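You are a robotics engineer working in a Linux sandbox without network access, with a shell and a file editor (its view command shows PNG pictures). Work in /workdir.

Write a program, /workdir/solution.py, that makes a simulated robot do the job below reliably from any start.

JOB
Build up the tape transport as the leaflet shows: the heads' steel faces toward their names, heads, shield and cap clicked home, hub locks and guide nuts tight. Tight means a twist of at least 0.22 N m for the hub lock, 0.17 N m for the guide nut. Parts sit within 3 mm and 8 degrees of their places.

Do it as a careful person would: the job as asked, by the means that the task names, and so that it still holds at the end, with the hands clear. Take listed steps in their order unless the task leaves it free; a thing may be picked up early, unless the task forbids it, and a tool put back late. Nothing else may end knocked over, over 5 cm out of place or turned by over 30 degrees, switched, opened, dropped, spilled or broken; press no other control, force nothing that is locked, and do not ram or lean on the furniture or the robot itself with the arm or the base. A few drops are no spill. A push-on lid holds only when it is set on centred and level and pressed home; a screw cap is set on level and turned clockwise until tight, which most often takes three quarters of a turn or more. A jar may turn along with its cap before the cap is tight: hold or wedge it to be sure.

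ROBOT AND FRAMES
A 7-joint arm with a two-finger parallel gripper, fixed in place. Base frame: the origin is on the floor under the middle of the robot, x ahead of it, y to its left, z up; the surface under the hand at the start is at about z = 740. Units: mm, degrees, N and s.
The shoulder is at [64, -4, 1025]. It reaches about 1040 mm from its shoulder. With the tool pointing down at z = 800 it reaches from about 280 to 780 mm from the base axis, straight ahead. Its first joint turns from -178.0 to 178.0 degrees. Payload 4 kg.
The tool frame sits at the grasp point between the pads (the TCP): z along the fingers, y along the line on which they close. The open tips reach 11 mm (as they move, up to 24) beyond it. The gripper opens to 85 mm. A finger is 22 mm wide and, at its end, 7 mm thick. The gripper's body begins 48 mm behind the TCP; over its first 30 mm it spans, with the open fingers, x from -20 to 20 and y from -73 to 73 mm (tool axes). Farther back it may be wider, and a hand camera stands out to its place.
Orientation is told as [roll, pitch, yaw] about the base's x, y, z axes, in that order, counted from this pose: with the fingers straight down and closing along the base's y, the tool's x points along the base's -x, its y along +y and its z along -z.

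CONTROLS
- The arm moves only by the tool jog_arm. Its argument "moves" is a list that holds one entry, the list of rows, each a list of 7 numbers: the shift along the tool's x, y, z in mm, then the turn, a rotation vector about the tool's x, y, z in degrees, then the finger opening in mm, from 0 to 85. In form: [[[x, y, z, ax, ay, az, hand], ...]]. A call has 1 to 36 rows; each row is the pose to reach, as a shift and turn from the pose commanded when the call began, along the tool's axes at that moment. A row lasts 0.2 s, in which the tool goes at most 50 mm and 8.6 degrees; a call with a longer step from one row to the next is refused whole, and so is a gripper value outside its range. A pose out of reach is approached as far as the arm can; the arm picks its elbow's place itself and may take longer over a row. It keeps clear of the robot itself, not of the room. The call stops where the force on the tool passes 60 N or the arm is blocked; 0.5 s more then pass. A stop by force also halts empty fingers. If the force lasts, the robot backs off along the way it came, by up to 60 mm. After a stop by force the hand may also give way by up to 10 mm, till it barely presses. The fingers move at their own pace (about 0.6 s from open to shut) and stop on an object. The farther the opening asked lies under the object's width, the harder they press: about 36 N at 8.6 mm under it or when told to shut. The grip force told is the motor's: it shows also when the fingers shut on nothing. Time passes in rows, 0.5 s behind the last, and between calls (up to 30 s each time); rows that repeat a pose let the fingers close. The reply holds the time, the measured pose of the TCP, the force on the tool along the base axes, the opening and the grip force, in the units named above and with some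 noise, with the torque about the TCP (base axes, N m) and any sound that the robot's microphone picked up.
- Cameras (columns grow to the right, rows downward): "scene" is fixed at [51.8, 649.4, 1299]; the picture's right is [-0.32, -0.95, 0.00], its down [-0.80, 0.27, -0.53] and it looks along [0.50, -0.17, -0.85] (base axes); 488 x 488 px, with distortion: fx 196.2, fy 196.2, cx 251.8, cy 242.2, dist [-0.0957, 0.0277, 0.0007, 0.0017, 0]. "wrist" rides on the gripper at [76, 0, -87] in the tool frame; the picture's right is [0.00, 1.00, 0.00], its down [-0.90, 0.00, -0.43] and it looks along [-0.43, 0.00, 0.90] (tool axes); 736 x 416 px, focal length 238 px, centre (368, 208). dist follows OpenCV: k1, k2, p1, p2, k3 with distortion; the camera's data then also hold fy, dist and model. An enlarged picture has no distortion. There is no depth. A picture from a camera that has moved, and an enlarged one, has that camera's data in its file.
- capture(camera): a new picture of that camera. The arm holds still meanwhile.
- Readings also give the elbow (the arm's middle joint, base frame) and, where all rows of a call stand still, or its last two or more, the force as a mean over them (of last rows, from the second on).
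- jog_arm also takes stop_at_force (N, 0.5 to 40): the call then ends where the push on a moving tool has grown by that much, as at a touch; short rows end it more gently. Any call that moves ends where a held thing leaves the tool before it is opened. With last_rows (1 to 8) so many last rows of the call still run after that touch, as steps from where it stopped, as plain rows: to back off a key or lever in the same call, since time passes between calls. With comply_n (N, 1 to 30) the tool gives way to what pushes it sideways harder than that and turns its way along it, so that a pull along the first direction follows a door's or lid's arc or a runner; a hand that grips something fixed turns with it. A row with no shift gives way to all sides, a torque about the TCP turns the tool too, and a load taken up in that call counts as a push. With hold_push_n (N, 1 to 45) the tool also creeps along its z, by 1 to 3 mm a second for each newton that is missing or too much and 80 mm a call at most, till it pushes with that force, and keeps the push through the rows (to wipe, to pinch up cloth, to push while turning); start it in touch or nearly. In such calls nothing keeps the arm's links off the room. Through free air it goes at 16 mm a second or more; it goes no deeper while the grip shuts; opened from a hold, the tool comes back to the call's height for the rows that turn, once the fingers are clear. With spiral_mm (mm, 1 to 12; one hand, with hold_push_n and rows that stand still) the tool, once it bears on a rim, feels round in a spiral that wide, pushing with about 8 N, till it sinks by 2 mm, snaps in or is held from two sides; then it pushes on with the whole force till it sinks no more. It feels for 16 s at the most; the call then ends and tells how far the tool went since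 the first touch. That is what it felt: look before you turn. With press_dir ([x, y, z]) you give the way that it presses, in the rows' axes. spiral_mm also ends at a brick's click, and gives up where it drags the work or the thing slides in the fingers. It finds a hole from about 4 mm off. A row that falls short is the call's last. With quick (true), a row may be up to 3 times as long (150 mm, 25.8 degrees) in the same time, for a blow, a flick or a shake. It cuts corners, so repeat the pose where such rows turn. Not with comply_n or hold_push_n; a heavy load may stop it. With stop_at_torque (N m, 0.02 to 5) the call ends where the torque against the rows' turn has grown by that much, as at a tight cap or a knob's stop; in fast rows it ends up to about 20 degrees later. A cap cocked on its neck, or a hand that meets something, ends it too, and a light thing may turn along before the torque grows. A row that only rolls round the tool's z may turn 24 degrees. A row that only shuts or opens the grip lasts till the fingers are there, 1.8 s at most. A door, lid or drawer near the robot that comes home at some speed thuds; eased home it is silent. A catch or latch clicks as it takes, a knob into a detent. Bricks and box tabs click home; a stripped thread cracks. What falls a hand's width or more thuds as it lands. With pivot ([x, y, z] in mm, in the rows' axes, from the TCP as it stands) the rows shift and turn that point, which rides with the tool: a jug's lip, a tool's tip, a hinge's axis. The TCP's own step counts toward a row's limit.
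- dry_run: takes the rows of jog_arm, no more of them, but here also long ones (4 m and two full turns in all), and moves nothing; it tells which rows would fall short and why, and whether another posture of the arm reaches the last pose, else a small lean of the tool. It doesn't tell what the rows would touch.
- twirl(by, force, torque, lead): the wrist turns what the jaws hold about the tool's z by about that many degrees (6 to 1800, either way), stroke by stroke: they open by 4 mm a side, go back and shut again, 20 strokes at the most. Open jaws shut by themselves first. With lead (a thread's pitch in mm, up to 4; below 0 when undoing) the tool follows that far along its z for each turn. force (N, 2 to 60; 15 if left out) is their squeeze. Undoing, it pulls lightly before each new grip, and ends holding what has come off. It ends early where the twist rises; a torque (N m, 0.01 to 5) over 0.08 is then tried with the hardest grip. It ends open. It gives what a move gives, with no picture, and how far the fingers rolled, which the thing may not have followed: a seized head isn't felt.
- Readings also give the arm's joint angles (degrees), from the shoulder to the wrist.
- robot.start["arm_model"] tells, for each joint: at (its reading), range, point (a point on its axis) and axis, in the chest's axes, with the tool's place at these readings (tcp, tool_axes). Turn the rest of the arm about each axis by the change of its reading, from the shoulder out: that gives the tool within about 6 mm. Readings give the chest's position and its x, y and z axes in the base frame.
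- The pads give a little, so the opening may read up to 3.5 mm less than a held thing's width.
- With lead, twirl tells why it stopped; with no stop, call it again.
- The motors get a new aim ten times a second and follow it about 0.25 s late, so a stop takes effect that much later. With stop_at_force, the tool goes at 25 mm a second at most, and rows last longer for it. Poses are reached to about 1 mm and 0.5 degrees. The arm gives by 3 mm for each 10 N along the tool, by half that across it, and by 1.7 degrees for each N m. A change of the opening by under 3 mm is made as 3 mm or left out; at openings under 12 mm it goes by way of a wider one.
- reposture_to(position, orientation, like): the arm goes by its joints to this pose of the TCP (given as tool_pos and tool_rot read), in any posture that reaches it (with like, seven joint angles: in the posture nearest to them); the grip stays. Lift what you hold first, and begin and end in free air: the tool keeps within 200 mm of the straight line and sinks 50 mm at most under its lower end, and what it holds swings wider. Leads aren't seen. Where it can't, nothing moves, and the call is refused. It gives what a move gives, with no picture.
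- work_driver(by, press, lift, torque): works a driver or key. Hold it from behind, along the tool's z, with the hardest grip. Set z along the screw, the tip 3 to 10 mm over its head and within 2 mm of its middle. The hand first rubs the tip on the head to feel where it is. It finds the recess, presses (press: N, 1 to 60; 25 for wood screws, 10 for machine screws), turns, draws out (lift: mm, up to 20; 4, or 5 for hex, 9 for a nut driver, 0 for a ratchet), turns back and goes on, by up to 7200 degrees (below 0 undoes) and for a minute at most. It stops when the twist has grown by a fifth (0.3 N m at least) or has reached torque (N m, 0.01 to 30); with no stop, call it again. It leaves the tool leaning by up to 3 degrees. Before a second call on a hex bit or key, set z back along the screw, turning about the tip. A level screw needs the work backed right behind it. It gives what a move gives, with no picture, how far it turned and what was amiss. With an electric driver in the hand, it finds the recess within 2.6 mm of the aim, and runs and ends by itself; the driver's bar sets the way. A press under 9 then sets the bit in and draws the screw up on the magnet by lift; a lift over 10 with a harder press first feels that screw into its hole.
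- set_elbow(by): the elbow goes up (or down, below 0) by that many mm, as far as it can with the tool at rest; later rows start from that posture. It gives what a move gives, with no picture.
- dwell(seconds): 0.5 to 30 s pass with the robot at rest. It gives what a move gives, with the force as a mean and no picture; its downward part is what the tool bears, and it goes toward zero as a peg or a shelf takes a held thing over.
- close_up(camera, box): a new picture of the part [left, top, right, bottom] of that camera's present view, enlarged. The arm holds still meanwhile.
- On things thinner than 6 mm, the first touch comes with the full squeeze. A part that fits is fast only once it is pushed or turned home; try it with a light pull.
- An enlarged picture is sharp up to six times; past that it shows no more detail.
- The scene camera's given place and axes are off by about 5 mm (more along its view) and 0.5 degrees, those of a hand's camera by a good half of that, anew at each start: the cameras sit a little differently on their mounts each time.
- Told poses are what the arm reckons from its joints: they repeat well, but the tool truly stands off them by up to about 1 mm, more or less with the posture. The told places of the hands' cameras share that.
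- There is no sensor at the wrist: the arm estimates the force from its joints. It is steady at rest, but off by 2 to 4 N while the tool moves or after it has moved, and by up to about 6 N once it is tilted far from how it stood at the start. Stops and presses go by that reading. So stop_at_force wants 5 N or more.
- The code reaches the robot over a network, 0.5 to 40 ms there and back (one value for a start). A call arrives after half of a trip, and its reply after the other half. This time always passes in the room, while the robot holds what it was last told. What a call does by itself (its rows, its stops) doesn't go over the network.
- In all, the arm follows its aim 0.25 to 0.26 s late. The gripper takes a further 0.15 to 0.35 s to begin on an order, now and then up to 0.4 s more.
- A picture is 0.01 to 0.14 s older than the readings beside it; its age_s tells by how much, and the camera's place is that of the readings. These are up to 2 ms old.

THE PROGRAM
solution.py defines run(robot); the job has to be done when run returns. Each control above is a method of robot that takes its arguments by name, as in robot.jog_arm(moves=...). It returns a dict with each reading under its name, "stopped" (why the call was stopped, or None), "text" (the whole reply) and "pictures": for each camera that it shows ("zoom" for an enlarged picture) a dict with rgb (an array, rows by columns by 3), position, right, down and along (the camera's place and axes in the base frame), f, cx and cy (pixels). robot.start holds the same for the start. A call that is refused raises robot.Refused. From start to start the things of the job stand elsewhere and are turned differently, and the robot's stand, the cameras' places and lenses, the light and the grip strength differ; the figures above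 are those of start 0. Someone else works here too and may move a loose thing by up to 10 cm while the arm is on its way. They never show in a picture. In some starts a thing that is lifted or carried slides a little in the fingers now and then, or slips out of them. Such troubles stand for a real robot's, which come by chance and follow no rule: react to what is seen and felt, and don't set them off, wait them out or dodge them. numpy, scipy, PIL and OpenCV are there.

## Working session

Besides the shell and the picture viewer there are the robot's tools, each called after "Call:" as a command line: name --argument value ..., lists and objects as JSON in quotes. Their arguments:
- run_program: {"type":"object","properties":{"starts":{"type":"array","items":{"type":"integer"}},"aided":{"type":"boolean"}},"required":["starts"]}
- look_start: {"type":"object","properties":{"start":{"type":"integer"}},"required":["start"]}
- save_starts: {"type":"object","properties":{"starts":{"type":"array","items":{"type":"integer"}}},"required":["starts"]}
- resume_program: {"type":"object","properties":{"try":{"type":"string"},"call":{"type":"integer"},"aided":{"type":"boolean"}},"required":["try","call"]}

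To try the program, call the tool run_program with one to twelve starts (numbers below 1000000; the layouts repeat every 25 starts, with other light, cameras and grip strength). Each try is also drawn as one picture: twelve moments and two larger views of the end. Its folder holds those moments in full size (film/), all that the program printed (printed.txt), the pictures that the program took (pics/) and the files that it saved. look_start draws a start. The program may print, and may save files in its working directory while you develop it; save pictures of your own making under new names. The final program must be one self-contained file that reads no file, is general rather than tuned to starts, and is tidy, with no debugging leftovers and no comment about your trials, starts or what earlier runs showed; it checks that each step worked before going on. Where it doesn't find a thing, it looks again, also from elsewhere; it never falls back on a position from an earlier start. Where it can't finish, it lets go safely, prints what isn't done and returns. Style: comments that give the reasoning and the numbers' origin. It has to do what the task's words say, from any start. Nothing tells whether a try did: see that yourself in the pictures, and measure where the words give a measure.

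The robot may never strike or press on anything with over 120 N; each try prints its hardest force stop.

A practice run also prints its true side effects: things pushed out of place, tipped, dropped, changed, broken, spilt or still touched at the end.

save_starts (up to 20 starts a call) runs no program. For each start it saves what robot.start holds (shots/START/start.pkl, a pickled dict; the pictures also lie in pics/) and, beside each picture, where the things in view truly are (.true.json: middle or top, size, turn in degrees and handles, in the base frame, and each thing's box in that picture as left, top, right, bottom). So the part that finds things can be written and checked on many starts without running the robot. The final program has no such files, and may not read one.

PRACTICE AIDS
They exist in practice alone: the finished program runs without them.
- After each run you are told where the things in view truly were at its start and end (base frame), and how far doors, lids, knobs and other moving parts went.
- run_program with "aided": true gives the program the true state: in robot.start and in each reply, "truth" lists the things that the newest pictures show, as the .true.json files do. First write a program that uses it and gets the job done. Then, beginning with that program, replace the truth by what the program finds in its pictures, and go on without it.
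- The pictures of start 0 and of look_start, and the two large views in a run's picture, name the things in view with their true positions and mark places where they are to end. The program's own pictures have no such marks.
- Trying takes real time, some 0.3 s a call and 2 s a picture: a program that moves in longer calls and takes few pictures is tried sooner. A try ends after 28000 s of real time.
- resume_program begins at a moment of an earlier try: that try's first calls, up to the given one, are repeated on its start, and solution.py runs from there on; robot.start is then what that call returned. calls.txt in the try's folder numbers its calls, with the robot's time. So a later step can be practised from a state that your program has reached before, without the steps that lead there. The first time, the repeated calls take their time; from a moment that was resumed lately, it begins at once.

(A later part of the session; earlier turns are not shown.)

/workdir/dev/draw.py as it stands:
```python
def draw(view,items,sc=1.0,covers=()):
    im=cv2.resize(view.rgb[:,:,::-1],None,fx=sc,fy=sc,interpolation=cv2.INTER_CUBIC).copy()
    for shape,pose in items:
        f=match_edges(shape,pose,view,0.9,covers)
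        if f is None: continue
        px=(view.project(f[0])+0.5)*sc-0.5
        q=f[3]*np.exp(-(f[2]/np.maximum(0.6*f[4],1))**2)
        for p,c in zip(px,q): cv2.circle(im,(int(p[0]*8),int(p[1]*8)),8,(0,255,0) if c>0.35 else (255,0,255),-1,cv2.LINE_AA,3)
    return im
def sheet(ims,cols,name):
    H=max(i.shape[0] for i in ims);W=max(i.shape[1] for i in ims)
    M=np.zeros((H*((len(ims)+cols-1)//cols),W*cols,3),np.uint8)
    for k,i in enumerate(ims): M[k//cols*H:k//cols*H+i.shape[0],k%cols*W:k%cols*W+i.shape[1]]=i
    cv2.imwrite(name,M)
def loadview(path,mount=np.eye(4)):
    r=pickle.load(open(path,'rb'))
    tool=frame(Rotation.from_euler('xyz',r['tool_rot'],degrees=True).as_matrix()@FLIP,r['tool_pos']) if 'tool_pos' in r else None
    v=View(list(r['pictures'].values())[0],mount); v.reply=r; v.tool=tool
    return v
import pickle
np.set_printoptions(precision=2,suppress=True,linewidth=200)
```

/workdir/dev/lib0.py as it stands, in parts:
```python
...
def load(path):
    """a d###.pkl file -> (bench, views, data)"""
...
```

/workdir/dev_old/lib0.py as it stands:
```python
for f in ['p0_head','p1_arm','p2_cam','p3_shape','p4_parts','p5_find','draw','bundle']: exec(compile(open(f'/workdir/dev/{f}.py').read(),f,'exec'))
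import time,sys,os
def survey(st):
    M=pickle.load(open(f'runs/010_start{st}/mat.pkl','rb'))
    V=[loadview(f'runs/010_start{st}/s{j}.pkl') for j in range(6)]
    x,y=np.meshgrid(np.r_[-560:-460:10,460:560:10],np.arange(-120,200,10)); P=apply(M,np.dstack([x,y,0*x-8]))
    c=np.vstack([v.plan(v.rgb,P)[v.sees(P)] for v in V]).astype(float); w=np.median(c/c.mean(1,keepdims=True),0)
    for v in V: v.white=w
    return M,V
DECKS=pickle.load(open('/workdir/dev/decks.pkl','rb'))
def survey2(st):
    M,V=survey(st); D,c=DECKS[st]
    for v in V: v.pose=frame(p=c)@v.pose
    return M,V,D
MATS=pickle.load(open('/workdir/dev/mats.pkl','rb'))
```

```bash
cd /workdir; cat dev/p8*.py dev/p9*.py
```

```text
# Costs in planning. A lean of 35 degrees in taking, or of 25 in putting down, counts 1.
REGRASP = 3.0         # putting a part down and taking it anew
RIGHTING = 5.0        # the least that it takes to turn a lying part upright: a lean of 45 degrees at both ends


def lean_of(tools):
    return np.degrees(np.arccos(np.clip(-tools[..., 2, 2], -1, 1)))


class Goal:
    """Poses in which a part may be put down, with a cost each; `seats` is None for the bare mat."""

    def __init__(self, poses, costs=0.0, seats=None):
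        self.poses, self.costs = np.array(poses).reshape(-1, 4, 4), costs
        self.seats = seats or [None] * len(self.poses)


class Planner(Bench):
    """Chooses how to take a part so that it can also be put where it has to go."""

    def base_of(self, seat):
        return next(thing for thing in self.things if thing.kind is seat.base)

    def seat_pose(self, seat):
        return self.base_of(seat).pose @ seat.pose

    def seat_goal(self, seats):
        """A part that may slide the last bit can be let go a little early where the fingers lack room."""
        options = [(self.seat_pose(seat) @ shift(z=early) @ alike, 0.25 * early, seat) for seat in seats
                   for alike in seat.kind.alike if alike[2, 2] > 0
                   for early in ((0,) if seat.torque or seat.depth < 12 else (0, 3, 7))]
        poses, costs, seats = zip(*options) if options else ((), (), ())
        return Goal(poses, np.array(costs), seats)

    def free_spots(self, thing):
        """The most open places on the mat that the hand reaches from straight above, with a cost each."""
        cell = 4.0
        grid = apply(self.mat.pose, level_grid(0, cell, 106, 36))
        free = np.pad(self.relief(thing).height(grid) < MAT_TOP + 1, 1)
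        room = cv2.distanceTransform(free.astype(np.uint8), cv2.DIST_L2, 5)[1:-1, 1:-1] * cell - thing.shape.size
        radius = np.hypot(grid[..., 0], grid[..., 1])
        cost = ((60 - room).clip(0) / 30) ** 2 + (np.abs(radius - 590) / 130) ** 4 + np.linalg.norm(grid - thing.middle, axis=2) / 700
        cost[(room < 3) | (radius > 760)] = np.inf
        spots = []
        while len(spots) < 8 and np.isfinite(cost.min()):
            spots.append((grid.reshape(-1, 3)[cost.argmin()], cost.min()))
            cost[np.linalg.norm(grid - spots[-1][0], axis=2) < 45] = np.inf
        return spots

    def mat_goal(self, thing, turns):
        poses, costs = [], []
        for (spot, cost), R in itertools.product(self.free_spots(thing), turns):
            poses.append(frame(R, spot - R @ thing.shape.middle * (1, 1, 0) - (thing.shape.points @ R[2]).min() * UP))
            costs.append(cost)
        return Goal(poses, np.array(costs))

    def upright_goal(self, thing):
        """A head stands only in a free slot of the rack, any other part on the mat."""
        if thing.kind not in (ERASE, RECORD, PLAY):
            return self.mat_goal(thing, spins(UP, np.arange(0, 360, 15)))
        slots = [Seat(thing.kind, xy, 10, 17, base=RACK, yaw=yaw) for xy in SLOTS for yaw in (0, 180) if not self.lacking(RACK)]
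        relief, footprint = self.relief(thing), thing.shape.points * (1.3, 1.3, 0)
        return self.seat_goal([slot for slot in slots if relief.clears(self.seat_pose(slot)[None], footprint, -2)[0]])

    def lying_goal(self, thing, seat):
        """On its side on the mat; each pose also bears the cost of righting the part from there."""
        sides = [turn(X, 90) @ turn(UP, spin) for spin in range(0, 360, 90)]
        goal = self.mat_goal(thing, spun(sides, 20))
        relief, onward = self.relief(thing), np.full(len(goal.poses), 30.0)
        after = [(0.0, self.seat_goal([seat])), (REGRASP, self.upright_goal(thing))]
        for (thickness, grasps, costs), (detour, then) in itertools.product(grasp_families(thing.kind), after):
            if np.isfinite(self.placing(then, grasps[0])).any():
                taking = self.effort(goal.poses @ grasps[0], 35)
                for grasp, cost in zip(grasps[::2], costs[::2]):
                    put = self.landing(relief, then, grasp, thickness, 20) if (taking + detour + cost < onward).any() else None
                    if put is not None:
                        total = taking + detour + cost + put[0]
                        better = np.flatnonzero(total < onward)
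                        better = better[relief.clears(goal.poses[better] @ grasp, hand_points(round(thickness + 15)), 2)]
                        onward[better] = total[better]
        goal.costs = goal.costs + np.where(onward < 30, onward - RIGHTING, np.inf)
        return goal

    def goals(self, thing, seat):
        """The seat, and places where the part can be taken anew, each with the least cost of that detour."""
        yield 0.0, lambda: self.seat_goal([seat])
        yield REGRASP, lambda: self.upright_goal(thing)
        if thing.shape.size < 30:
            yield REGRASP + RIGHTING, lambda: self.lying_goal(thing, seat)

    def effort(self, tools, easy_lean):
        """A cost for tool poses at the work: it grows with their lean and as the closing line leaves the level."""
        lean, skew = lean_of(tools), np.degrees(np.arcsin(np.abs(tools[:, 2, 1]).clip(0, 1)))
        cost = np.where((lean > 68) | (skew > 42), np.inf, (lean / easy_lean) ** 2 + (skew / 15) ** 2)
        able = np.isfinite(cost)
        if able.any():
            cost[able] += self.arm.kin.strain(tools[able])
        return cost

    def cheapest(self, relief, tools, costs, widths, limit=np.inf):
        """The number of the cheapest pose that leaves the hand room at these openings, or None."""
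        order = np.argsort(costs)[:np.sum(costs < limit)]
        for batch in np.split(order, [3, 12, 40]):
            for width in widths:
                batch = batch[relief.clears(tools[batch], hand_points(round(width)), 1.2)]
            if len(batch):
                return batch[0]
        return None

    def placing(self, goal, grasp):
        """The costs of a goal's poses with this grasp. A part to be screwed must lie along the tool's axis."""
        if any(seat and seat.torque for seat in goal.seats[:1]) and (lean_of(grasp) > 4 or np.hypot(*inv(grasp)[:2, 3]) > 2):
            return np.full(len(goal.poses), np.inf)
        return goal.costs + self.effort(goal.poses @ grasp, 25)

    def landing(self, relief, goal, grasp, thickness, limit):
        """The best of a goal's poses for a part held with this grasp, as (cost, pose, seat), or None."""
        costs = self.placing(goal, grasp)
        j = self.cheapest(relief, goal.poses @ grasp, costs, (thickness + 7, thickness), limit)
        return None if j is None else (costs[j], goal.poses[j], goal.seats[j])

    def plan(self, thing, seat):
        """The best way to move a part on: (its pose, grasp, thickness, opening) and (new pose, seat or None)."""
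        relief, starts = self.relief(thing), thing.pose @ thing.kind.alike
        families = [(family, self.effort(starts @ family[1][0], 35)) for family in grasp_families(thing.kind)]
        best, found = 45.0, None
        for detour, make_goal in self.goals(thing, seat):
            if detour >= best:
                break
            goal = make_goal()
            ranked = [(taking.min(), self.placing(goal, family[1][0]).min(initial=np.inf), family, taking)
                      for family, taking in families if taking.min() < best]
            for least_take, least_put, (thickness, grasps, costs), taking in sorted(ranked, key=lambda item: item[0] + item[1]):
                for (grasp, cost), (play, tight) in itertools.product(zip(grasps, costs), ((15, 0.0), (7, 1.5))):
                    left = best - detour - cost - tight
                    if least_take + least_put < left:
                        i = self.cheapest(relief, starts @ grasp, taking, (thickness + play, thickness), left - least_put)
                        put = None if i is None else self.landing(relief, goal, grasp, thickness, left - taking[i])
                        if put is not None:
                            best = best - left + taking[i] + put[0]
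                            found = (starts[i], grasp, thickness, thickness + play), put[1:]
        DEBUG('plan', thing, best, found)
        if found is None:
            raise Setback(f"no way was found to take the {thing.kind.name}")
        return found

    def destination(self, thing, seat, grasp, thickness):
        """Where to put the part as it now lies in the hand, as (pose, seat or None), or None."""
        relief, best, found = self.relief(thing), 60.0, None
        for detour, make_goal in self.goals(thing, seat):
            put = self.landing(relief, make_goal(), grasp, thickness, best - detour) if detour < best else None
            if put is not None:
                best, found = detour + put[0], put[1:]
        return found


# What is known before a fit, as spreads along and about three axes (mm, radians). They are set about ten
# times tighter than the true doubt, as the many points of one edge don't err independently.
RESTING = (3, 3, 0.02, 0.002, 0.002, 0.05)         # on the ground: free to slide and turn there


def along(axis, distance, T):
    return frame(p=distance * axis) @ T


class Finder(Planner):
    """Keeps track of the things: looks at them from close by, and searches for those that have moved."""

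    def loose(self):
        return [thing for thing in self.things if thing.kind.grips and thing is not self.held
                and not (thing.seat and thing.seat.base is DECK)]

    def look_around(self, point, half, without=None, distance=190, earlier=()):
        """Two enlarged pictures of a point, from directions well apart, also from those of earlier ones."""
        turns = [hanging(outward(point), lean, roll) for lean in (-15, 0, 15, 30, 45) for roll in range(-135, 136, 45)]
        tools = np.array([self.stance(R, point, distance + more) for more in (0, 80) for R in turns])
        eyes, rolls = (tools @ self.camera)[:, :3, 3], self.arm.kin.joints(tools)[:, 6]
        sights = unit(eyes - point)
        costs = self.arm.kin.strain(tools) + np.repeat((0, 1.5), len(turns)) + ((1 - sights[:, 2]) / 0.25) ** 2
        costs[~self.relief(margin=10).clears(tools, self.outline(85), 20)] = np.inf
        for shape, pose in self.covers(without):
            costs += 6 * shape.hides(apply(inv(pose), point), apply(inv(pose), eyes))
        views = []
        for _ in range(2):
            again = sum(10 * np.exp((sights @ unit(view.pose[:3, 3] - point) - 1) / 0.09) for view in (*earlier, *views))
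            best = np.argmin(costs + again + np.abs(rolls - self.arm.reply["joint angles"][6]) / 150)
            if np.isinf(costs[best]):
                raise Setback("a place could not be looked at")
            self.travel(tools[best], None if self.held else 85)
            views.append(self.picture(point, half))
        return views

    def review(self, views, without=None):
        """Corrects the poses of the loose things that all these pictures show, and forgets those that are gone."""
        for thing in self.loose():
            covers, points = self.covers(thing), apply(thing.pose, thing.shape.points[::10])
            if thing is not without and all(view.sees(points, covers).mean() > 0.8 for view in views):
                pose = settle(thing.shape, thing.pose, views, covers, reach=4)
                score = judge(thing.kind, pose, views, covers)
                DEBUG('review', thing.kind.name, round(score, 2), round(thing.score, 2), (pose - thing.pose)[:3, 3])
                if score > 0.8 * thing.kind.sure:
                    thing.pose = self.rested(thing.shape, pose)
                elif score < 0.4 * thing.kind.sure:
                    self.things.remove(thing)

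    def rank(self, thing, views):
        """The ways in which a part may lie at its place, as (score, pose), best first."""
        kind, shape, covers, ranked = thing.kind, thing.shape, self.covers(thing), []
        for guess in (thing.pose, *guesses(kind, views, self.ground(thing.middle), 16, covers, 4 if kind.round else 10)):
            free = settle(shape, guess, views, covers)
            pose = self.rested(shape, free)
            pose = fit_pose(shape, pose, views, (1.5, 1, 0.6), covers, (pose, np.eye(4), RESTING))
            ranked += [(judge(kind, pose, views, covers), pose), (0.85 * judge(kind, free, views, covers), free)]
        return sorted(ranked, key=lambda found: -found[0])

    def inspect(self, thing):
        """Finds a loose part's pose from close by, from more and more sides until no other pose comes near it."""
        kind, views = thing.kind, []
        for _ in range(3):
            views += self.look_around(thing.middle, thing.shape.size + 60, thing, earlier=views)
            self.review(views[-2:], thing)
            (score, pose), *others = self.rank(thing, views)
            rival = max((other for other, T in others if min(apart(T, U)[1] for U in pose @ kind.alike) > 25), default=0)
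            DEBUG('inspect', thing, score, pose, views, self, rival)
            if score < 0.7 * kind.sure:
                self.things.remove(thing)
                raise Setback(f"the {kind.name} is not where it was", thing.middle)
            if score > 1.25 * rival:
                break
        thing.pose, thing.score = pose, score

    def search_near(self, place):
        views = self.look_around(self.ground(place), 190, distance=300)
        self.review(views)
        self.take_stock(views)

    def search_all(self):
        views, _ = self.overview(self.mat.pose)
        self.things = [thing for thing in self.things if thing not in self.loose()]
        self.take_stock(views)

    def choose(self, seat):
        """The loose part of the right kind that lies nearest to its seat."""
        if not any(thing.kind is seat.kind for thing in self.loose()):
            self.search_all()
        parts = [thing for thing in self.loose() if thing.kind is seat.kind]
        if not parts:
            raise Setback(f"no {seat.kind.name} was found")
        return min(parts, key=lambda thing: np.linalg.norm(thing.middle - self.seat_pose(seat)[:3, 3]))

    def locate(self, base, views):
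        """Measures where the deck or the rack stands; what has been fitted to it goes along."""
        covers = self.covers(base)
        pose = fit_pose(base.shape, base.pose, views, (3, 2, 1.2, 0.8, 0.5), covers,
                        (base.pose, base.pose, (0.3, 0.3, 0.03, 0.0002, 0.0002, 0.002)))
        score = edge_support(base.shape, pose, views, covers, least=0.03)
        DEBUG('locate', base, score, pose, views, covers, self)
        for thing in self.things:
            if thing.seat and thing.seat.base is base.kind:
                thing.pose = pose @ inv(base.pose) @ thing.pose
        base.pose = pose

    def height_on(self, thing, seat):
        """How far above its seat the camera finds a part."""
        home, covers = self.seat_pose(seat), self.covers(thing)
        views = self.look_around(thing.middle, thing.shape.size + 35, thing)
        found = []
        for height in np.arange(0, seat.depth + 3, 3):
            guess = home @ shift(z=height)
            pose = fit_pose(thing.shape, guess, views, (2, 1.2, 0.7), covers, (guess, guess, (0.3, 0.3, 1, 0.02, 0.02, 0.02)))
            found.append((judge(thing.kind, pose, views, covers), pose))
        score, pose = max(found, key=lambda item: item[0])
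        DEBUG('verify', thing, score, home, pose, views, self, [round(s, 2) for s, _ in found])


class Fitter(Finder):
    """Takes the parts and fits them, and checks each step by camera and by feel."""

    thickness = 0.0        # the opening read with the part in the hand

    def close_in(self, T, axis):
        """Friction leaves the tool some tenths beside its aim; nudges along the axis take most of that out."""
        arm = self.arm
        arm.follow(line(arm.aim, T, 12) + [T])
        for _ in range(3):
            miss = T[:3, 3] - arm.pose[:3, 3]
            if np.linalg.norm(np.cross(miss, axis)) < 0.25:
                break
            aim = frame(p=0.7 * miss) @ arm.aim
            arm.follow([along(axis, 2, aim), aim, aim])
        DEBUG('close', T, self)

    def pick(self, thing, start, grasp, thickness, opening):
        arm, covers, name = self.arm, self.covers(thing), thing.kind.name
        self.travel(shift(z=40) @ start @ grasp, opening)
        view = self.picture(thing.middle, 1.2 * thing.shape.size + 15)
        pose = fit_pose(thing.shape, start, [view], (2.5, 1.5, 0.9, 0.5), covers, (start, np.eye(4), RESTING))
        score = judge(thing.kind, pose, [view], covers)
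        DEBUG('last', thing, score, start, pose, view, self)
        if score < 0.45 * thing.score or apart(pose, start)[0] > 3.5:
            raise Setback(f"the {name} has moved")
        tool = frame(p=(pose - start)[:3, 3]) @ start @ grasp
        if arm.move(shift(z=22) @ tool, 10, stop_at_force=8):
            arm.move(frame(p=(tool - arm.pose)[:3, 3]) @ arm.aim, 2.5, stop_at_force=8)
        DEBUG('down', tool, self)
        if apart(arm.pose, tool)[0] > 3:
            raise Setback(f"the fingers met something beside the {name}", thing.middle)
        arm.grip(max(thickness - 9, 0))
        DEBUG('grip', thickness, self)
        if not -3.5 < arm.width - thickness < 2:
            arm.grip(opening)
            raise Setback(f"the {name} did not lie right between the fingers")
        x, _, z = apply(inv(arm.pose), tool[:3, 3])
        self.held, self.hold, self.thickness, thing.seat = thing, shift(x=x, z=z) @ inv(grasp), arm.width, None
        arm.move(shift(z=25) @ arm.aim, 6)

    def check_hold(self, view):
        """Measures how the part lies between the pads, which fix all but its slide and turn along them."""
        thing, tool, covers = self.held, self.arm.pose, self.covers()
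        known, shown = tool @ self.hold, view.covers.pop()
        pose = fit_pose(thing.shape, known, [view], (2.5, 1.5, 0.9, 0.5), covers, (known, tool, (1, 0.1, 0.02, 0.001, 0.01, 0.002)))
        score = judge(thing.kind, pose, [view], covers)
        DEBUG('hold', thing, score, known, pose, view, self)
        self.hold = inv(tool) @ pose
        view.covers.append((thing.shape, pose))

    def put(self, pose, seat):
        """Lowers the held part onto a seat or the mat; tells how far above its pose it came to rest."""
        arm, thing = self.arm, self.held
        base = self.base_of(seat) if seat else self.mat
        local, axis, depth = inv(base.pose) @ pose, base.pose[:3, 2], seat.depth if seat else 0
        self.travel(along(axis, depth + 12, pose @ inv(self.hold)))
        middle = apply(arm.pose @ self.hold, thing.shape.middle)
        view = self.picture(middle - 5 * axis, 1.3 * thing.shape.size + 20)
        self.check_hold(view)
        if seat:
            self.locate(base, [view, self.picture(middle - (depth + 12) * axis, 190)])
        tool = base.pose @ local @ inv(self.hold)
        self.close_in(along(axis, depth + 4, tool), axis)
        arm.move(along(axis, -depth - 5.5, arm.aim), 1.3, stop_at_force=7)
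        left = axis @ (arm.pose - tool)[:3, 3]
        DEBUG('put', left, tool, self)
        return left

    def let_go(self, seat):
        arm, thing = self.arm, self.held
        thing.pose = self.seat_pose(seat) if seat else self.rested(thing.shape, arm.pose @ self.hold)
        thing.seat, self.held = seat, None
        arm.grip(self.thickness + 8)
        arm.move(shift(z=30 + (seat.depth if seat else 0)) @ arm.aim, 10)

    def press(self, seat):
        arm, axis = self.arm, self.seat_pose(seat)[:3, 2]
        arm.move(along(axis, -16, arm.aim), 0.8, stop_at_force=30)
        DEBUG('press', seat, self)

    def screw(self, seat):
        for _ in range(3):
            self.arm.note(self.robot.twirl(by=1800, force=20, torque=seat.torque, lead=seat.pitch))
            DEBUG('screw', seat, self)
            if self.arm.reply["stopped"]:
                break

    def recover(self, place):
        """Gets the hand free after a setback, and looks at the place where it happened."""
        arm = self.arm
        if self.held and arm.width < self.thickness - 5:
            self.things.remove(self.held)
            self.held, place = None, arm.pose[:3, 3]
        if self.held:
            raise RuntimeError
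        arm.move(shift(z=30) @ arm.aim, 10)
        if place is not None:
            self.search_near(place)

    def fit(self, seat):
        """One step of the leaflet."""
        for _ in range(4):
            thing = self.choose(seat)
            self.inspect(thing)
            taking, (pose, place) = self.plan(thing, seat)
            self.pick(thing, *taking)
            self.put(pose, place)
            if place is seat and seat.click:
                self.press(seat)
            if place is seat and seat.torque:
                self.screw(seat)
            self.let_go(place)
            if place is seat:
                self.height_on(thing, seat)
                DEBUG('done', thing, self)
                return
```

```bash
cd /workdir; cat dev/dbg.py dev/e6.py dev/e7.py dev/lib0.py; ls runs | tail -12
```

```text
import pickle, time as _time, os
np.set_printoptions(precision=2,suppress=True,linewidth=200)
LOG=open('log.txt','a'); NCALL=[0]; NIM=[0]
def log(*a): print(*a,file=LOG,flush=True)
def vec(T): return np.r_[T[:3,3],Rotation.from_matrix(T[:3,:3]).as_rotvec(degrees=True)]
def pack(v): return dict(rgb=cv2.imencode('.png',v.rgb)[1],f=v.f,fy=v.fy,cx=v.centre[0],cy=v.centre[1],position=v.told[:3,3],right=v.told[:3,0],down=v.told[:3,1],along=v.told[:3,2],hand=v.covers[0][1],w=v.covers[0][0].boxes[1,2]*2)
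def draw(view,items,covers=()):
    im=view.rgb[:,:,::-1].copy()
    for shape,pose in items:
        f=match_edges(shape,pose,view,0.9,covers)
        if f is None: continue
        px=view.project(f[0]); q=f[3]*np.exp(-(f[2]/np.maximum(0.6*f[4],1))**2)
        for p,c in zip(px,q): cv2.circle(im,(int(p[0]*8),int(p[1]*8)),10,(0,255,0) if c>0.35 else (255,0,255),-1,cv2.LINE_AA,3)
    return im
def shot(tag,views,items,covers=(),**data):
    NIM[0]+=1; name=f'd{NIM[0]:03d}_{tag}'
    cv2.imwrite(name+'.jpg',np.hstack([cv2.resize(draw(v,items,covers),(736,416)) for v in views]))
    pickle.dump(dict(views=[pack(v) for v in views],**data),open(name+'.pkl','wb'))
    return name
def state(b):
    return dict(mount=b.mount,white=b.white,things=[(t.kind.name,t.pose,t.score,STEPS.index(t.seat) if t.seat in STEPS else None) for t in b.things],held=b.things.index(b.held) if b.held in b.things else None,hold=b.hold,thickness=getattr(b,'thickness',None),aim=b.arm.aim,opening=b.arm.opening)
def brief(b):
    r=b.arm.reply; return f"t={r['time']:.0f} call={NCALL[0]} F={np.array(r['force'])} w={r['grip_width']} {(r['stopped'] or '')[:75]}"
def extra(r):
    return ' | '.join(l for l in r['text'].split('\n') if not any(l.startswith(k) for k in ('time','tool_','force','torque','grip','joint','elbow','chest','mean','stopped')))[:400]
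def DEBUG(tag,*a):
    if tag=='survey':
        b,views,close,wide=a; log('deck',vec(b.deck.pose),'mount',vec(b.mount),brief(b))
        shot('survey',views,[(DECK.shape,b.deck.pose)],state=state(b))
    elif tag=='plan':
        th,best,found=a
        if found: (s,g,t,o),(p,seat)=found; log('  plan',f'c={best:.1f} lean {lean_of(s@g):.0f}/{lean_of(p@g):.0f} t={t} open={o}','to',seat.base.name if seat else 'mat','hold',vec(inv(g)))
    elif tag=='inspect':
        th,score,pose,views,b,rival=a; log(th.kind.name,'inspect',len(views),f'{score:.2f} rival {rival:.2f} (was {th.score:.2f})',vec(pose)[:3],'moved',(apply(pose,th.shape.middle)-th.middle),'up',pose[2,:3],shot('inspect',views,[(th.shape,pose)],state=state(b),kind=th.kind.name,pose=pose),brief(b))
    elif tag=='last':
        th,score,start,pose,view,b=a; log('  last',f'{score:.2f}',(pose-start)[:3,3],shot('last',[view],[(th.shape,pose)],state=state(b),kind=th.kind.name,pose=pose,known=start))
    elif tag=='down':
        tool,b=a; log('  down',vec(inv(tool)@b.arm.pose),brief(b))
    elif tag=='grip':
        t,b=a; log('  grip',t,brief(b))
    elif tag=='close':
        T,b=a; log('  close',(b.arm.pose-T)[:3,3],vec(inv(T)@b.arm.pose)[3:])
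    elif tag=='hold':
        th,score,known,pose,view,b=a; t=b.arm.pose; log('  hold',f'{score:.2f}',(pose-known)[:3,3]@t[:3,:3],Rotation.from_matrix(pose[:3,:3]@known[:3,:3].T).as_rotvec(degrees=True)@t[:3,:3],shot('hold',[view],[(th.shape,pose)],state=state(b),kind=th.kind.name,pose=pose,known=known),brief(b))
    elif tag=='locate':
        base,score,pose,views,covers,b=a; log('  locate',f'{score:.2f}',vec(inv(base.pose)@pose),shot('locate',views,[(base.shape,pose)],covers,state=state(b),pose=pose))
    elif tag=='put':
        left,tool,b=a; log('  put left',f'{left:.1f}',(b.arm.pose-tool)[:3,3],brief(b),extra(b.arm.reply))
    elif tag in('press','screw'):
        seat,b=a; log('  '+tag,vec(inv(b.seat_pose(seat))@b.arm.pose@b.hold)[:3],brief(b),extra(b.arm.reply))
    elif tag=='verify':
        th,score,home,pose,views,b,all=a; log('  verify',f'{score:.2f}',vec(inv(home)@pose),np.array(all),shot('verify',views,[(th.shape,pose)],b.covers(th),state=state(b),kind=th.kind.name,pose=pose,known=home))
    elif tag=='done':
        th,b=a; log('  DONE',brief(b)); pickle.dump(state(b),open(f'state{NCALL[0]}.pkl','wb'))
    elif tag!='cand': log('  '+tag,*a)
class Counted:
    def __init__(self,robot): self.r=robot; self.start=robot.start; self.Refused=robot.Refused
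    def __getattr__(self,name):
        def call(**k):
            NCALL[0]+=1; return getattr(self.r,name)(**k)
        return call
def restore(robot,folder,call):
    call=int(call)
    st=int(folder.split('start')[1]); S=pickle.load(open(f'/workdir/runs/{folder}/state{call}.pkl','rb'))
    R=Counted(robot); now=robot.start; R.start=pickle.load(open(f'/workdir/runs/{folder}/start.pkl','rb')); NCALL[0]=call
    pickle.dump(R.start,open('start.pkl','wb'))
    b=Fitter(R); b.mount,b.white=S['mount'],S['white']; K={k.name:k for k in (*STOCK,DECK,MAT,LEAFLET)}
    for name,pose,score,seat in S['things']:
        t=Thing(K[name],pose,score); t.seat=None if seat is None else STEPS[seat]; b.things.append(t)
    b.mat,b.deck,b.leaflet=b.things[:3]; b.arm.note(now,S['aim']); b.arm.opening=S['opening']
    return b
def fresh(robot):
    pickle.dump(robot.start,open('start.pkl','wb')); return Fitter(Counted(robot))
def run(robot):
    if robot.start['time']<1:
        b=fresh(robot); b.take_stock(b.survey()); log('lacking',{k.name:b.lacking(k) for k in STOCK if b.lacking(k)})
    else: b=restore(robot,*open('/workdir/dev/resume.txt').read().split())
    for seat in STEPS:
        if any(t.seat is seat for t in b.things): continue
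        for _ in range(4):
            try: b.fit(seat); break
            except Setback as e:
                log('SETBACK',e,brief(b),extra(b.arm.reply))
                b.recover(e.place)
        else: return
def revive(robot,folder,name,call):
    S=pickle.load(open(f'/workdir/runs/{folder}/{name}.pkl','rb'))['state']; S['aim']=None
    pickle.dump(S,open(f'/workdir/runs/{folder}/state{call}.pkl','wb')); b=restore(robot,folder,call); return b
def run(robot):
    b=revive(robot,'028_start13','d002_last',186); a=b.arm; a.opening=15
    th=[t for t in b.things if t.kind is ERASE][0]; b.held,b.hold=th,inv(a.pose)@th.pose
    ims=[]
    def pic(t):
        v=b.picture(apply(a.pose,(0,0,22)),30); ims.append(v.rgb[:,:,::-1].copy()); cv2.putText(ims[-1],f'{t} w={a.width}',(5,20),0,0.7,(0,255,255),2); log(t,brief(b),a.reply['gripper_force'],extra(a.reply))
    a.move(shift(z=25)@a.aim,6); pic('lift')
    T=shift(z=19)@b.seat_pose(STEPS[6])@inv(b.hold)
    up,over,down=a.route(T,70,70); rows=paced(up+over+down); log(len(rows))
    for part in np.array_split(np.array(rows),6):
        a.follow(list(part)); pic('go')
        if a.width<18: break
    else:
        a.follow(rows[::-1]); pic('back'); a.follow(rows); pic('forth')
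    while len(ims)<9: ims.append(0*ims[0])
    cv2.imwrite('/workdir/view/a.png',cv2.resize(np.vstack([np.hstack(ims[i:i+3]) for i in range(0,9,3)]),None,fx=.6,fy=.6))
import glob,time,sys,os,pickle,json
for f in sorted(glob.glob('/workdir/dev/p[0-9]_*.py'))+['/workdir/dev/draw.py']: exec(compile(open(f).read(),f,'exec'))
np.set_printoptions(precision=2,suppress=True,linewidth=200)
def vec(T): return np.r_[T[:3,3],Rotation.from_matrix(T[:3,:3]).as_rotvec(degrees=True)]
def DEBUG(*a): pass
def unpack(d,mount,white,w=85):
    v=View(d,mount,white); v.covers=[(hand_shape(d.get('w',w)),d['hand'])]; return v
def bench(st):
    S=pickle.load(open(glob.glob(f'/workdir/runs/02[01]_start{st}/survey.pkl')[0],'rb'))
    class R: start=pickle.load(open(f'/workdir/shots/{st}/start.pkl','rb'))
    b=Bench(R); b.mount,b.white=S['mount'],S['white']
    b.deck,b.mat,b.leaflet=Thing(DECK,S['deck']),Thing(MAT,S['mat']),Thing(LEAFLET,S['leaflet']); b.things=[b.mat,b.deck,b.leaflet]
    return b,[unpack(d,b.mount,b.white) for d in S['views']],[unpack(d,b.mount,b.white) for d in S['close']]
def truth(st): return json.load(open(f'/workdir/shots/{st}/pics/000_scene.true.json'))['things']
def crop(V,t,half=45,n=130,cov=()):
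    v=max(V,key=lambda v:v.sees(level_grid(t.middle,15,1),cov).sum()+0.1*unit(v.pose[:3,3]-t.middle)[2])
    c=v.project(t.middle); r=max(half,t.shape.size*1.1)*0.6*v.f/np.linalg.norm(v.pose[:3,3]-t.middle); k=n/2/r
    im=draw(v,[(t.shape,t.pose)],k); im=cv2.getRectSubPix(im,(n,n),tuple(map(float,(c+.5)*k)))
    cv2.putText(im,f'{t.kind.name[:8]} {t.score:.2f}',(2,12),0,0.42,(0,255,255),1); return im
KINDS={k.name:k for k in (*STOCK,DECK,MAT,LEAFLET)}
def load(path):
    """a d###.pkl file -> (bench, views, data)"""
    D=pickle.load(open(path,'rb')); S=D['state']; folder=os.path.dirname(path)
    class R: start=pickle.load(open(folder+'/start.pkl','rb'))
    b=Fitter(R); b.mount,b.white=S['mount'],S['white']
    for name,pose,score,seat in S['things']:
        t=Thing(KINDS[name],pose,score); t.seat=None if seat is None else STEPS[seat]; b.things.append(t)
    b.mat,b.deck,b.leaflet=b.things[:3]
    if S['held'] is not None: b.held,b.hold=b.things[S['held']],S['hold']
    V=[]
    for d in D['views']:
        v=View(dict(d,rgb=cv2.imdecode(d['rgb'],1)),b.mount,b.white); v.covers=[(hand_shape(round(d['w'])),d['hand'])]; V.append(v)
    b.arm.pose=b.arm.aim=D['views'][-1]['hand']; b.arm.width=D['views'][-1]['w']
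    return b,V,D
def near(b,D): return min((t for t in b.things if t.kind.name==D['kind']),key=lambda t:np.linalg.norm(t.pose[:3,3]-D['pose'][:3,3]))
def zoom(v,p,half,n=400,items=(),cov=()):
    c=v.project(p); r=half*v.f/np.linalg.norm(v.pose[:3,3]-p); k=n/2/r
    return cv2.getRectSubPix(draw(v,items,k,cov),(n,n),tuple(map(float,(c+.5)*k)))
021_start5
021_start7
021_start9
022_start13
023_start13
024_start13
025_start13
026_start13
027_start13
028_start13
029_start13
030_start13
```

```bash
cd /workdir; ls runs/030_start13 | head -150 | tr '\n' ' '; echo; grep -v "review\|  close\|  down\|  grip" runs/030_start13/log.txt | cut -c1-260 | sed -n 1,45p
```

```text
calls.txt d001_inspect.jpg d001_inspect.pkl d002_last.jpg d002_last.pkl d003_hold.jpg d003_hold.pkl d004_locate.jpg d004_locate.pkl d005_verify.jpg d005_verify.pkl d006_inspect.jpg d006_inspect.pkl d007_last.jpg d007_last.pkl d008_hold.jpg d008_hold.pkl d009_locate.jpg d009_locate.pkl d010_verify.jpg d010_verify.pkl d011_inspect.jpg d011_inspect.pkl d012_last.jpg d012_last.pkl d013_hold.jpg d013_hold.pkl d014_inspect.jpg d014_inspect.pkl d015_last.jpg d015_last.pkl d016_hold.jpg d016_hold.pkl d017_locate.jpg d017_locate.pkl d018_verify.jpg d018_verify.pkl d019_inspect.jpg d019_inspect.pkl d020_last.jpg d020_last.pkl d021_hold.jpg d021_hold.pkl d022_locate.jpg d022_locate.pkl d023_verify.jpg d023_verify.pkl d024_inspect.jpg d024_inspect.pkl d025_last.jpg d025_last.pkl d026_hold.jpg d026_hold.pkl d027_locate.jpg d027_locate.pkl d028_verify.jpg d028_verify.pkl d029_inspect.jpg d029_inspect.pkl d030_last.jpg d030_last.pkl d031_hold.jpg d031_hold.pkl d032_locate.jpg d032_locate.pkl d033_verify.jpg d033_verify.pkl d034_inspect.jpg d034_inspect.pkl d035_last.jpg d035_last.pkl d036_hold.jpg d036_hold.pkl d037_locate.jpg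 d037_locate.pkl d038_verify.jpg d038_verify.pkl d039_inspect.jpg d039_inspect.pkl d040_last.jpg d040_last.pkl d041_hold.jpg d041_hold.pkl d042_locate.jpg d042_locate.pkl d043_verify.jpg d043_verify.pkl d044_inspect.jpg d044_inspect.pkl d045_last.jpg d045_last.pkl d046_hold.jpg d046_hold.pkl d047_locate.jpg d047_locate.pkl d048_verify.jpg d048_verify.pkl d049_inspect.jpg d049_inspect.pkl d050_last.jpg d050_last.pkl d051_hold.jpg d051_hold.pkl d052_locate.jpg d052_locate.pkl d053_verify.jpg d053_verify.pkl d054_inspect.jpg d054_inspect.pkl d055_last.jpg d055_last.pkl d056_hold.jpg d056_hold.pkl d057_locate.jpg d057_locate.pkl d058_verify.jpg d058_verify.pkl d059_inspect.jpg d059_inspect.pkl d060_last.jpg d060_last.pkl d061_inspect.jpg d061_inspect.pkl d062_last.jpg d062_last.pkl d063_hold.jpg d063_hold.pkl d064_locate.jpg d064_locate.pkl d065_verify.jpg d065_verify.pkl d066_inspect.jpg d066_inspect.pkl d067_last.jpg d067_last.pkl d068_hold.jpg d068_hold.pkl d069_locate.jpg d069_locate.pkl d070_verify.jpg d070_verify.pkl d071_inspect.jpg d071_inspect.pkl d072_last.jpg d072_last.pkl d073_hold.jpg d073_hold.pkl d074_locate.jpg d074_locate.pkl d075_verify.jpg 
erase head inspect 2 0.55 rival 0.43 (was 0.39) [250.07 526.3  757.93] moved [-0.03  0.22 -0.89] up [ 1. -0.  0.] d001_inspect t=538 call=179 F=[0.4 1.  0.2] w=85.2 
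  plan c=7.4 lean 45/45 t=24 open=39 to deck hold [  7.78  -1.    30.95 166.3   -0.   -68.88]
  last 0.30 [ 0.1  -0.09  0.  ] d002_last
  hold 0.60 [ 0.58 -0.08  0.  ] [-0.01 -1.19  0.  ] d003_hold t=565 call=189 F=[ 0.4  1.1 -1.4] w=23.5 
  locate 0.25 [ 3.33 -1.82 -0.07  0.   -0.02 -0.41] d004_locate
  put left 6.0 [-0.27 -1.25  6.03] t=572 call=195 F=[-0.5 -0.2 -0.7] w=23.5 stopped in row 7: the force on the tool changed by as much as was asked; th 
  press [ 0.45 -1.25 -0.29] t=577 call=196 F=[-3.6 -5.8 14.6] w=23.5  heard: snap
  verify 0.66 [ 0.49 -0.86  0.35  2.09  1.02  2.22] [0.65 0.66 0.51 0.22] d005_verify
  DONE t=591 call=204 F=[0.2 0.8 0.1] w=85.2 
record head inspect 2 0.76 rival 0.45 (was 0.61) [222.74 350.11 748.63] moved [ 0.22 -0.33  0.24] up [ 0.84 -0.    0.55] d006_inspect t=599 call=208 F=[-0.9  0.2  1. ] w=85.2 
  plan c=4.2 lean 27/30 t=24 open=39 to deck hold [ -2.     1.    31.45   0.   150.     0.  ]
  last 0.75 [-0.16  0.29 -0.  ] d007_last
  hold 0.65 [ 2.58 -0.16 -0.  ] [-0.01 -0.39 -0.08] d008_hold t=617 call=216 F=[-0.3  1.3 -0.7] w=23.5 
  locate 0.56 [-0.38 -0.8  -0.06 -0.01  0.    1.46] d009_locate
  put left 6.4 [0.32 0.47 6.4 ] t=620 call=219 F=[0.6 1.7 1.1] w=23.5 stopped in row 8: the force on the tool changed by as much as was asked; th 
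  press [-0.28  0.8   0.33] t=625 call=220 F=[-1.5 -0.4 16.9] w=23.5  heard: snap
  verify 0.80 [ 0.39  0.4   0.31  0.49  1.03 -0.6 ] [0.79 0.8  0.69 0.23] d010_verify
  DONE t=636 call=226 F=[-0.5  0.6  0.3] w=84.7 
play head inspect 2 0.64 rival 0.50 (was 0.67) [202.95 515.05 757.92] moved [-0.29  1.48 -0.59] up [ 1. -0.  0.] d011_inspect t=645 call=230 F=[0.8 0.9 0.3] w=84.7 
  plan c=10.7 lean 7/8 t=29 open=44 to mat hold [ -3.5   -7.4   21.07 -65.57  74.77  74.77]
  last 0.77 [-0.55 -0.43 -0.  ] d012_last
  hold 0.79 [ 0.86 -0.16  0.01] [ 0.    1.15 -0.  ] d013_hold t=668 call=238 F=[-0.8 -0.1 -0.4] w=28.8 
  put left 0.1 [0.22 0.25 0.13] t=674 call=243 F=[0.3 0.5 1.1] w=28.8  
play head inspect 2 0.70 rival 0.55 (was 0.64) [351.7  545.89 757.92] moved [ 0.62 -1.54  0.03] up [ 1. -0.  0.] d014_inspect t=683 call=249 F=[ 1.1  4.4 -2.3] w=85.2 
  plan c=5.8 lean 67/22 t=24 open=39 to deck hold [  0.71  -1.    29.59 176.54  -0.   -35.12]
  last 0.79 [-0.36  0.09 -0.  ] d015_last
  hold 0.74 [1.09 0.05 0.01] [ 0.03  1.24 -0.12] d016_hold t=701 call=257 F=[-0.8  1.6 -0.4] w=23.5 
  locate 0.56 [ 0.04  0.21 -0.1  -0.   -0.01  0.21] d017_locate
  put left 6.0 [0.29 0.4  5.99] t=706 call=261 F=[0.3 0.5 1.1] w=23.5 stopped in row 9: the force on the tool changed by as much as was asked; th 
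  press [ 0.31  0.69 -0.01] t=711 call=262 F=[-1.7 -0.7 16.1] w=23.5  heard: snap
  verify 0.76 [ 0.   -0.27  0.61 -0.92  0.38 -0.38] [0.76 0.76 0.64 0.35] d018_verify
  DONE t=721 call=268 F=[-0.4  1.6  0. ] w=84.7 
shield inspect 2 0.85 rival 0.34 (was 0.81) [618.69  45.37 748.02] moved [0.93 0.71 3.24] up [-0.   -0.01  1.  ] d019_inspect t=732 call=274 F=[ 0.  -0.3  0.2] w=84.7 
  plan c=1.3 lean 0/0 t=34 open=49 to deck hold [  0.    0.   24.6   0.  180.    0. ]
  last 0.78 [-0.51  0.65 -0.01] d020_last
  hold 0.69 [-0.86 -0.61  0.01] [-0.03 -1.92  0.37] d021_hold t=747 call=282 F=[-1.3  0.   0.7] w=34.1 
  locate 0.68 [-0.15 -0.21 -0.15 -0.01 -0.    0.04] d022_locate
  put left 10.1 [ 0.18  0.62 10.05] t=753 call=288 F=[ 0.1  1.8 -1.2] w=34.1 stopped in row 5: the force on the tool changed by as much as was asked; th 
  press [-0.82  0.68  2.66] t=758 call=289 F=[-2.7  0.5 11.9] w=34.1  
  verify 0.80 [ 0.47 -0.07  0.46  2.84 -0.13  0.19] [0.8  0.73 0.71 0.73] d023_verify
  DONE t=770 call=297 F=[-0.2  1.  -0.1] w=85.2 
guide flange inspect 2 0.75 rival 0.00 (was 0.79) [306.91 466.02 748.21] moved [ 0.18  0.4  -0.06] up [-0. -0.  1.] d024_inspect t=778 call=301 F=[-1.4  1.3  0.3] w=85.2 
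  plan c=0.9 lean 0/0 t=32 open=47 to deck hold [  0.    0.   24.8   0.  180.    0. ]
  last 0.82 [-0.01 -0.27 -0.  ] d025_last
  hold 0.79 [ 1.72 -0.23 -0.  ] [-0.   0.9  0. ] d026_hold t=793 call=309 F=[-0.6 -0.3  1.1] w=30.7 
```

View /workdir/start0/pics/000_scene.png

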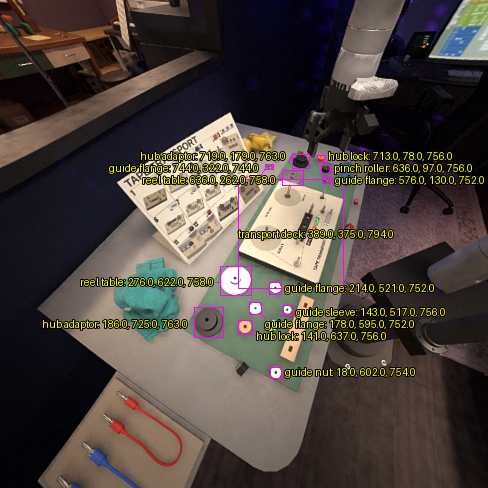

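```bash
cd /workdir; grep "screw\|SETBACK" runs/030_start13/log.txt | cut -c1-620; grep "  hold" runs/030_start13/log.txt | cut -c1-70; tail -9 runs/030_start13/log.txt | cut -c1-250; python3 -c "
import json;d=json.load(open('shots/13/pics/000_scene.true.json'));print(d['things'][:3]); print(d.keys())
import pickle;s=pickle.load(open('shots/13/start.pkl','rb'));print(s.keys())"; sed -n 286,290p runs/030_start13/calls.txt | cut -c1-300
```

```text
  screw [-0.27  0.35  4.15] t=1119 call=461 F=[-0.3  0.4  0. ] w=37.2  fingers rolled: 910.0 | strokes: 6
  screw [-0.31 -0.36  3.15] t=1191 call=462 F=[-1.2 -0.5 -0.4] w=36.0  fingers rolled: 900.0 | strokes: 6
  screw [ 0.39 -0.19  2.63] t=1230 call=463 F=[0.2 1.2 0.9] w=36.7 the twist at the wrist rose to the torque asked for fingers rolled: 322.0 | strokes: 4
SETBACK the hand met something on its way t=1264 call=480 F=[-1.5  0.   1.4] w=15.6 stopped in row 9: the held thing left the tool; the commanded pose is now t 
  screw [-1.17 -0.64  4.28] t=1363 call=504 F=[-1.1  0.9  1.1] w=37.7  fingers rolled: 900.0 | strokes: 6
  screw [-1.24 -0.55  2.27] t=1435 call=505 F=[-0.2 -0.1 -0.3] w=36.7  fingers rolled: 900.0 | strokes: 6
  screw [-0.53  0.55  2.07] t=1484 call=506 F=[-0.4  0.6  0.1] w=36.0 the twist at the wrist rose to the torque asked for fingers rolled: 360.0 | strokes: 5
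  hold 0.60 [ 0.58 -0.08  0.  ] [-0.01 -1.19  0.  ] d003_hold t=565 ca
  hold 0.65 [ 2.58 -0.16 -0.  ] [-0.01 -0.39 -0.08] d008_hold t=617 ca
  hold 0.79 [ 0.86 -0.16  0.01] [ 0.    1.15 -0.  ] d013_hold t=668 ca
  hold 0.74 [1.09 0.05 0.01] [ 0.03  1.24 -0.12] d016_hold t=701 call=
  hold 0.69 [-0.86 -0.61  0.01] [-0.03 -1.92  0.37] d021_hold t=747 ca
  hold 0.79 [ 1.72 -0.23 -0.  ] [-0.   0.9  0. ] d026_hold t=793 call=
  hold 0.80 [ 0.5  -0.19  0.  ] [ 0.   -1.27  0.  ] d031_hold t=843 ca
  hold 0.65 [ 0.76 -0.18  0.01] [-0.    0.26  0.  ] d036_hold t=886 ca
  hold 0.84 [-0.47 -0.28  0.  ] [-0.02 -0.6  -0.09] d041_hold t=928 ca
  hold 0.81 [ 0.85 -0.34 -0.  ] [ 0.    0.83 -0.  ] d046_hold t=967 ca
  hold 0.93 [-0.42 -0.21 -0.  ] [-0.01 -0.13 -0.01] d051_hold t=1006 c
  hold 0.78 [ 1.12 -0.19 -0.01] [-0.    0.95  0.  ] d056_hold t=1048 c
  hold 0.81 [ 0.34 -0.06 -0.  ] [-0.01 -0.53 -0.  ] d063_hold t=1293 c
  hold 0.82 [-0.03 -0.19  0.  ] [0.   0.01 0.01] d068_hold t=1517 call
  hold 0.67 [ 0.63  0.04 -0.  ] [ 0.01  0.21 -0.  ] d073_hold t=1559 c
  down [-0.13 -0.01  0.   -0.13 -0.02 -0.23] t=1553 call=546 F=[-0.8  0.4  1. ] w=37.7 
  grip 22 t=1554 call=547 F=[-1.   0.6  1. ] w=21.6 
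  hold 0.67 [ 0.63  0.04 -0.  ] [ 0.01  0.21 -0.  ] d073_hold t=1559 call=550 F=[-0.7 -0.2 -0.9] w=21.6 
  locate 0.74 [ 0.11  0.25 -0.01  0.01 -0.   -0.03] d074_locate
  close [-0.01 -0.07  0.17] [-0.22  0.05 -0.26]
  put left 2.7 [-0.18  0.47  2.67] t=1567 call=556 F=[-0.6 -0.5  3.1] w=21.6 stopped in row 12: the force on the tool changed by as much as was asked; t 
  press [-0.25  0.81 -1.62] t=1572 call=557 F=[-4.9 -1.5 22.1] w=21.6  heard: snap
  verify 0.86 [-0.73 -0.43  2.39 -1.42  5.31  0.02] [0.85 0.85 0.86 0.46 0.4 ] d075_verify
  DONE t=1581 call=563 F=[0.  1.2 1.1] w=84.7 
[{'name': 'transport deck', 'centre': [520.0, 366.0, 794.0], 'size': [360.0, 250.0, 92.0], 'yaw': -42.0, 'tilt': 0, 'foot_top_z': [748.0, 840.0], 'box': [134, 205, 217, 304]}, {'name': 'reel table', 'centre': [382.0, 587.0, 758.0], 'size': [90.0, 90.0, 20.0], 'yaw': -45.0, 'tilt': 0, 'foot_top_z': [748.0, 768.0], 'box': [156, 303, 184, 330]}, {'name': 'hub adaptor', 'centre': [308.0, 688.0, 763.0], 'size': [76.0, 76.0, 30.0], 'yaw': -102.0, 'tilt': 0, 'foot_top_z': [748.0, 778.0], 'box': [158, 343, 184, 370]}]
dict_keys(['time_s', 'things'])
dict_keys(['stopped', 'text', 'time', 'tool_pos', 'tool_rot', 'force', 'torque', 'grip_width', 'gripper_force', 'joint angles', 'elbow', 'chest position', 'chest axes', 'pictures', 'arm_model'])
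286 750.5 s jog_arm
287 751.6 s jog_arm
288 753.2 s jog_arm
289 757.9 s jog_arm
290 759.4 s jog_arm
```

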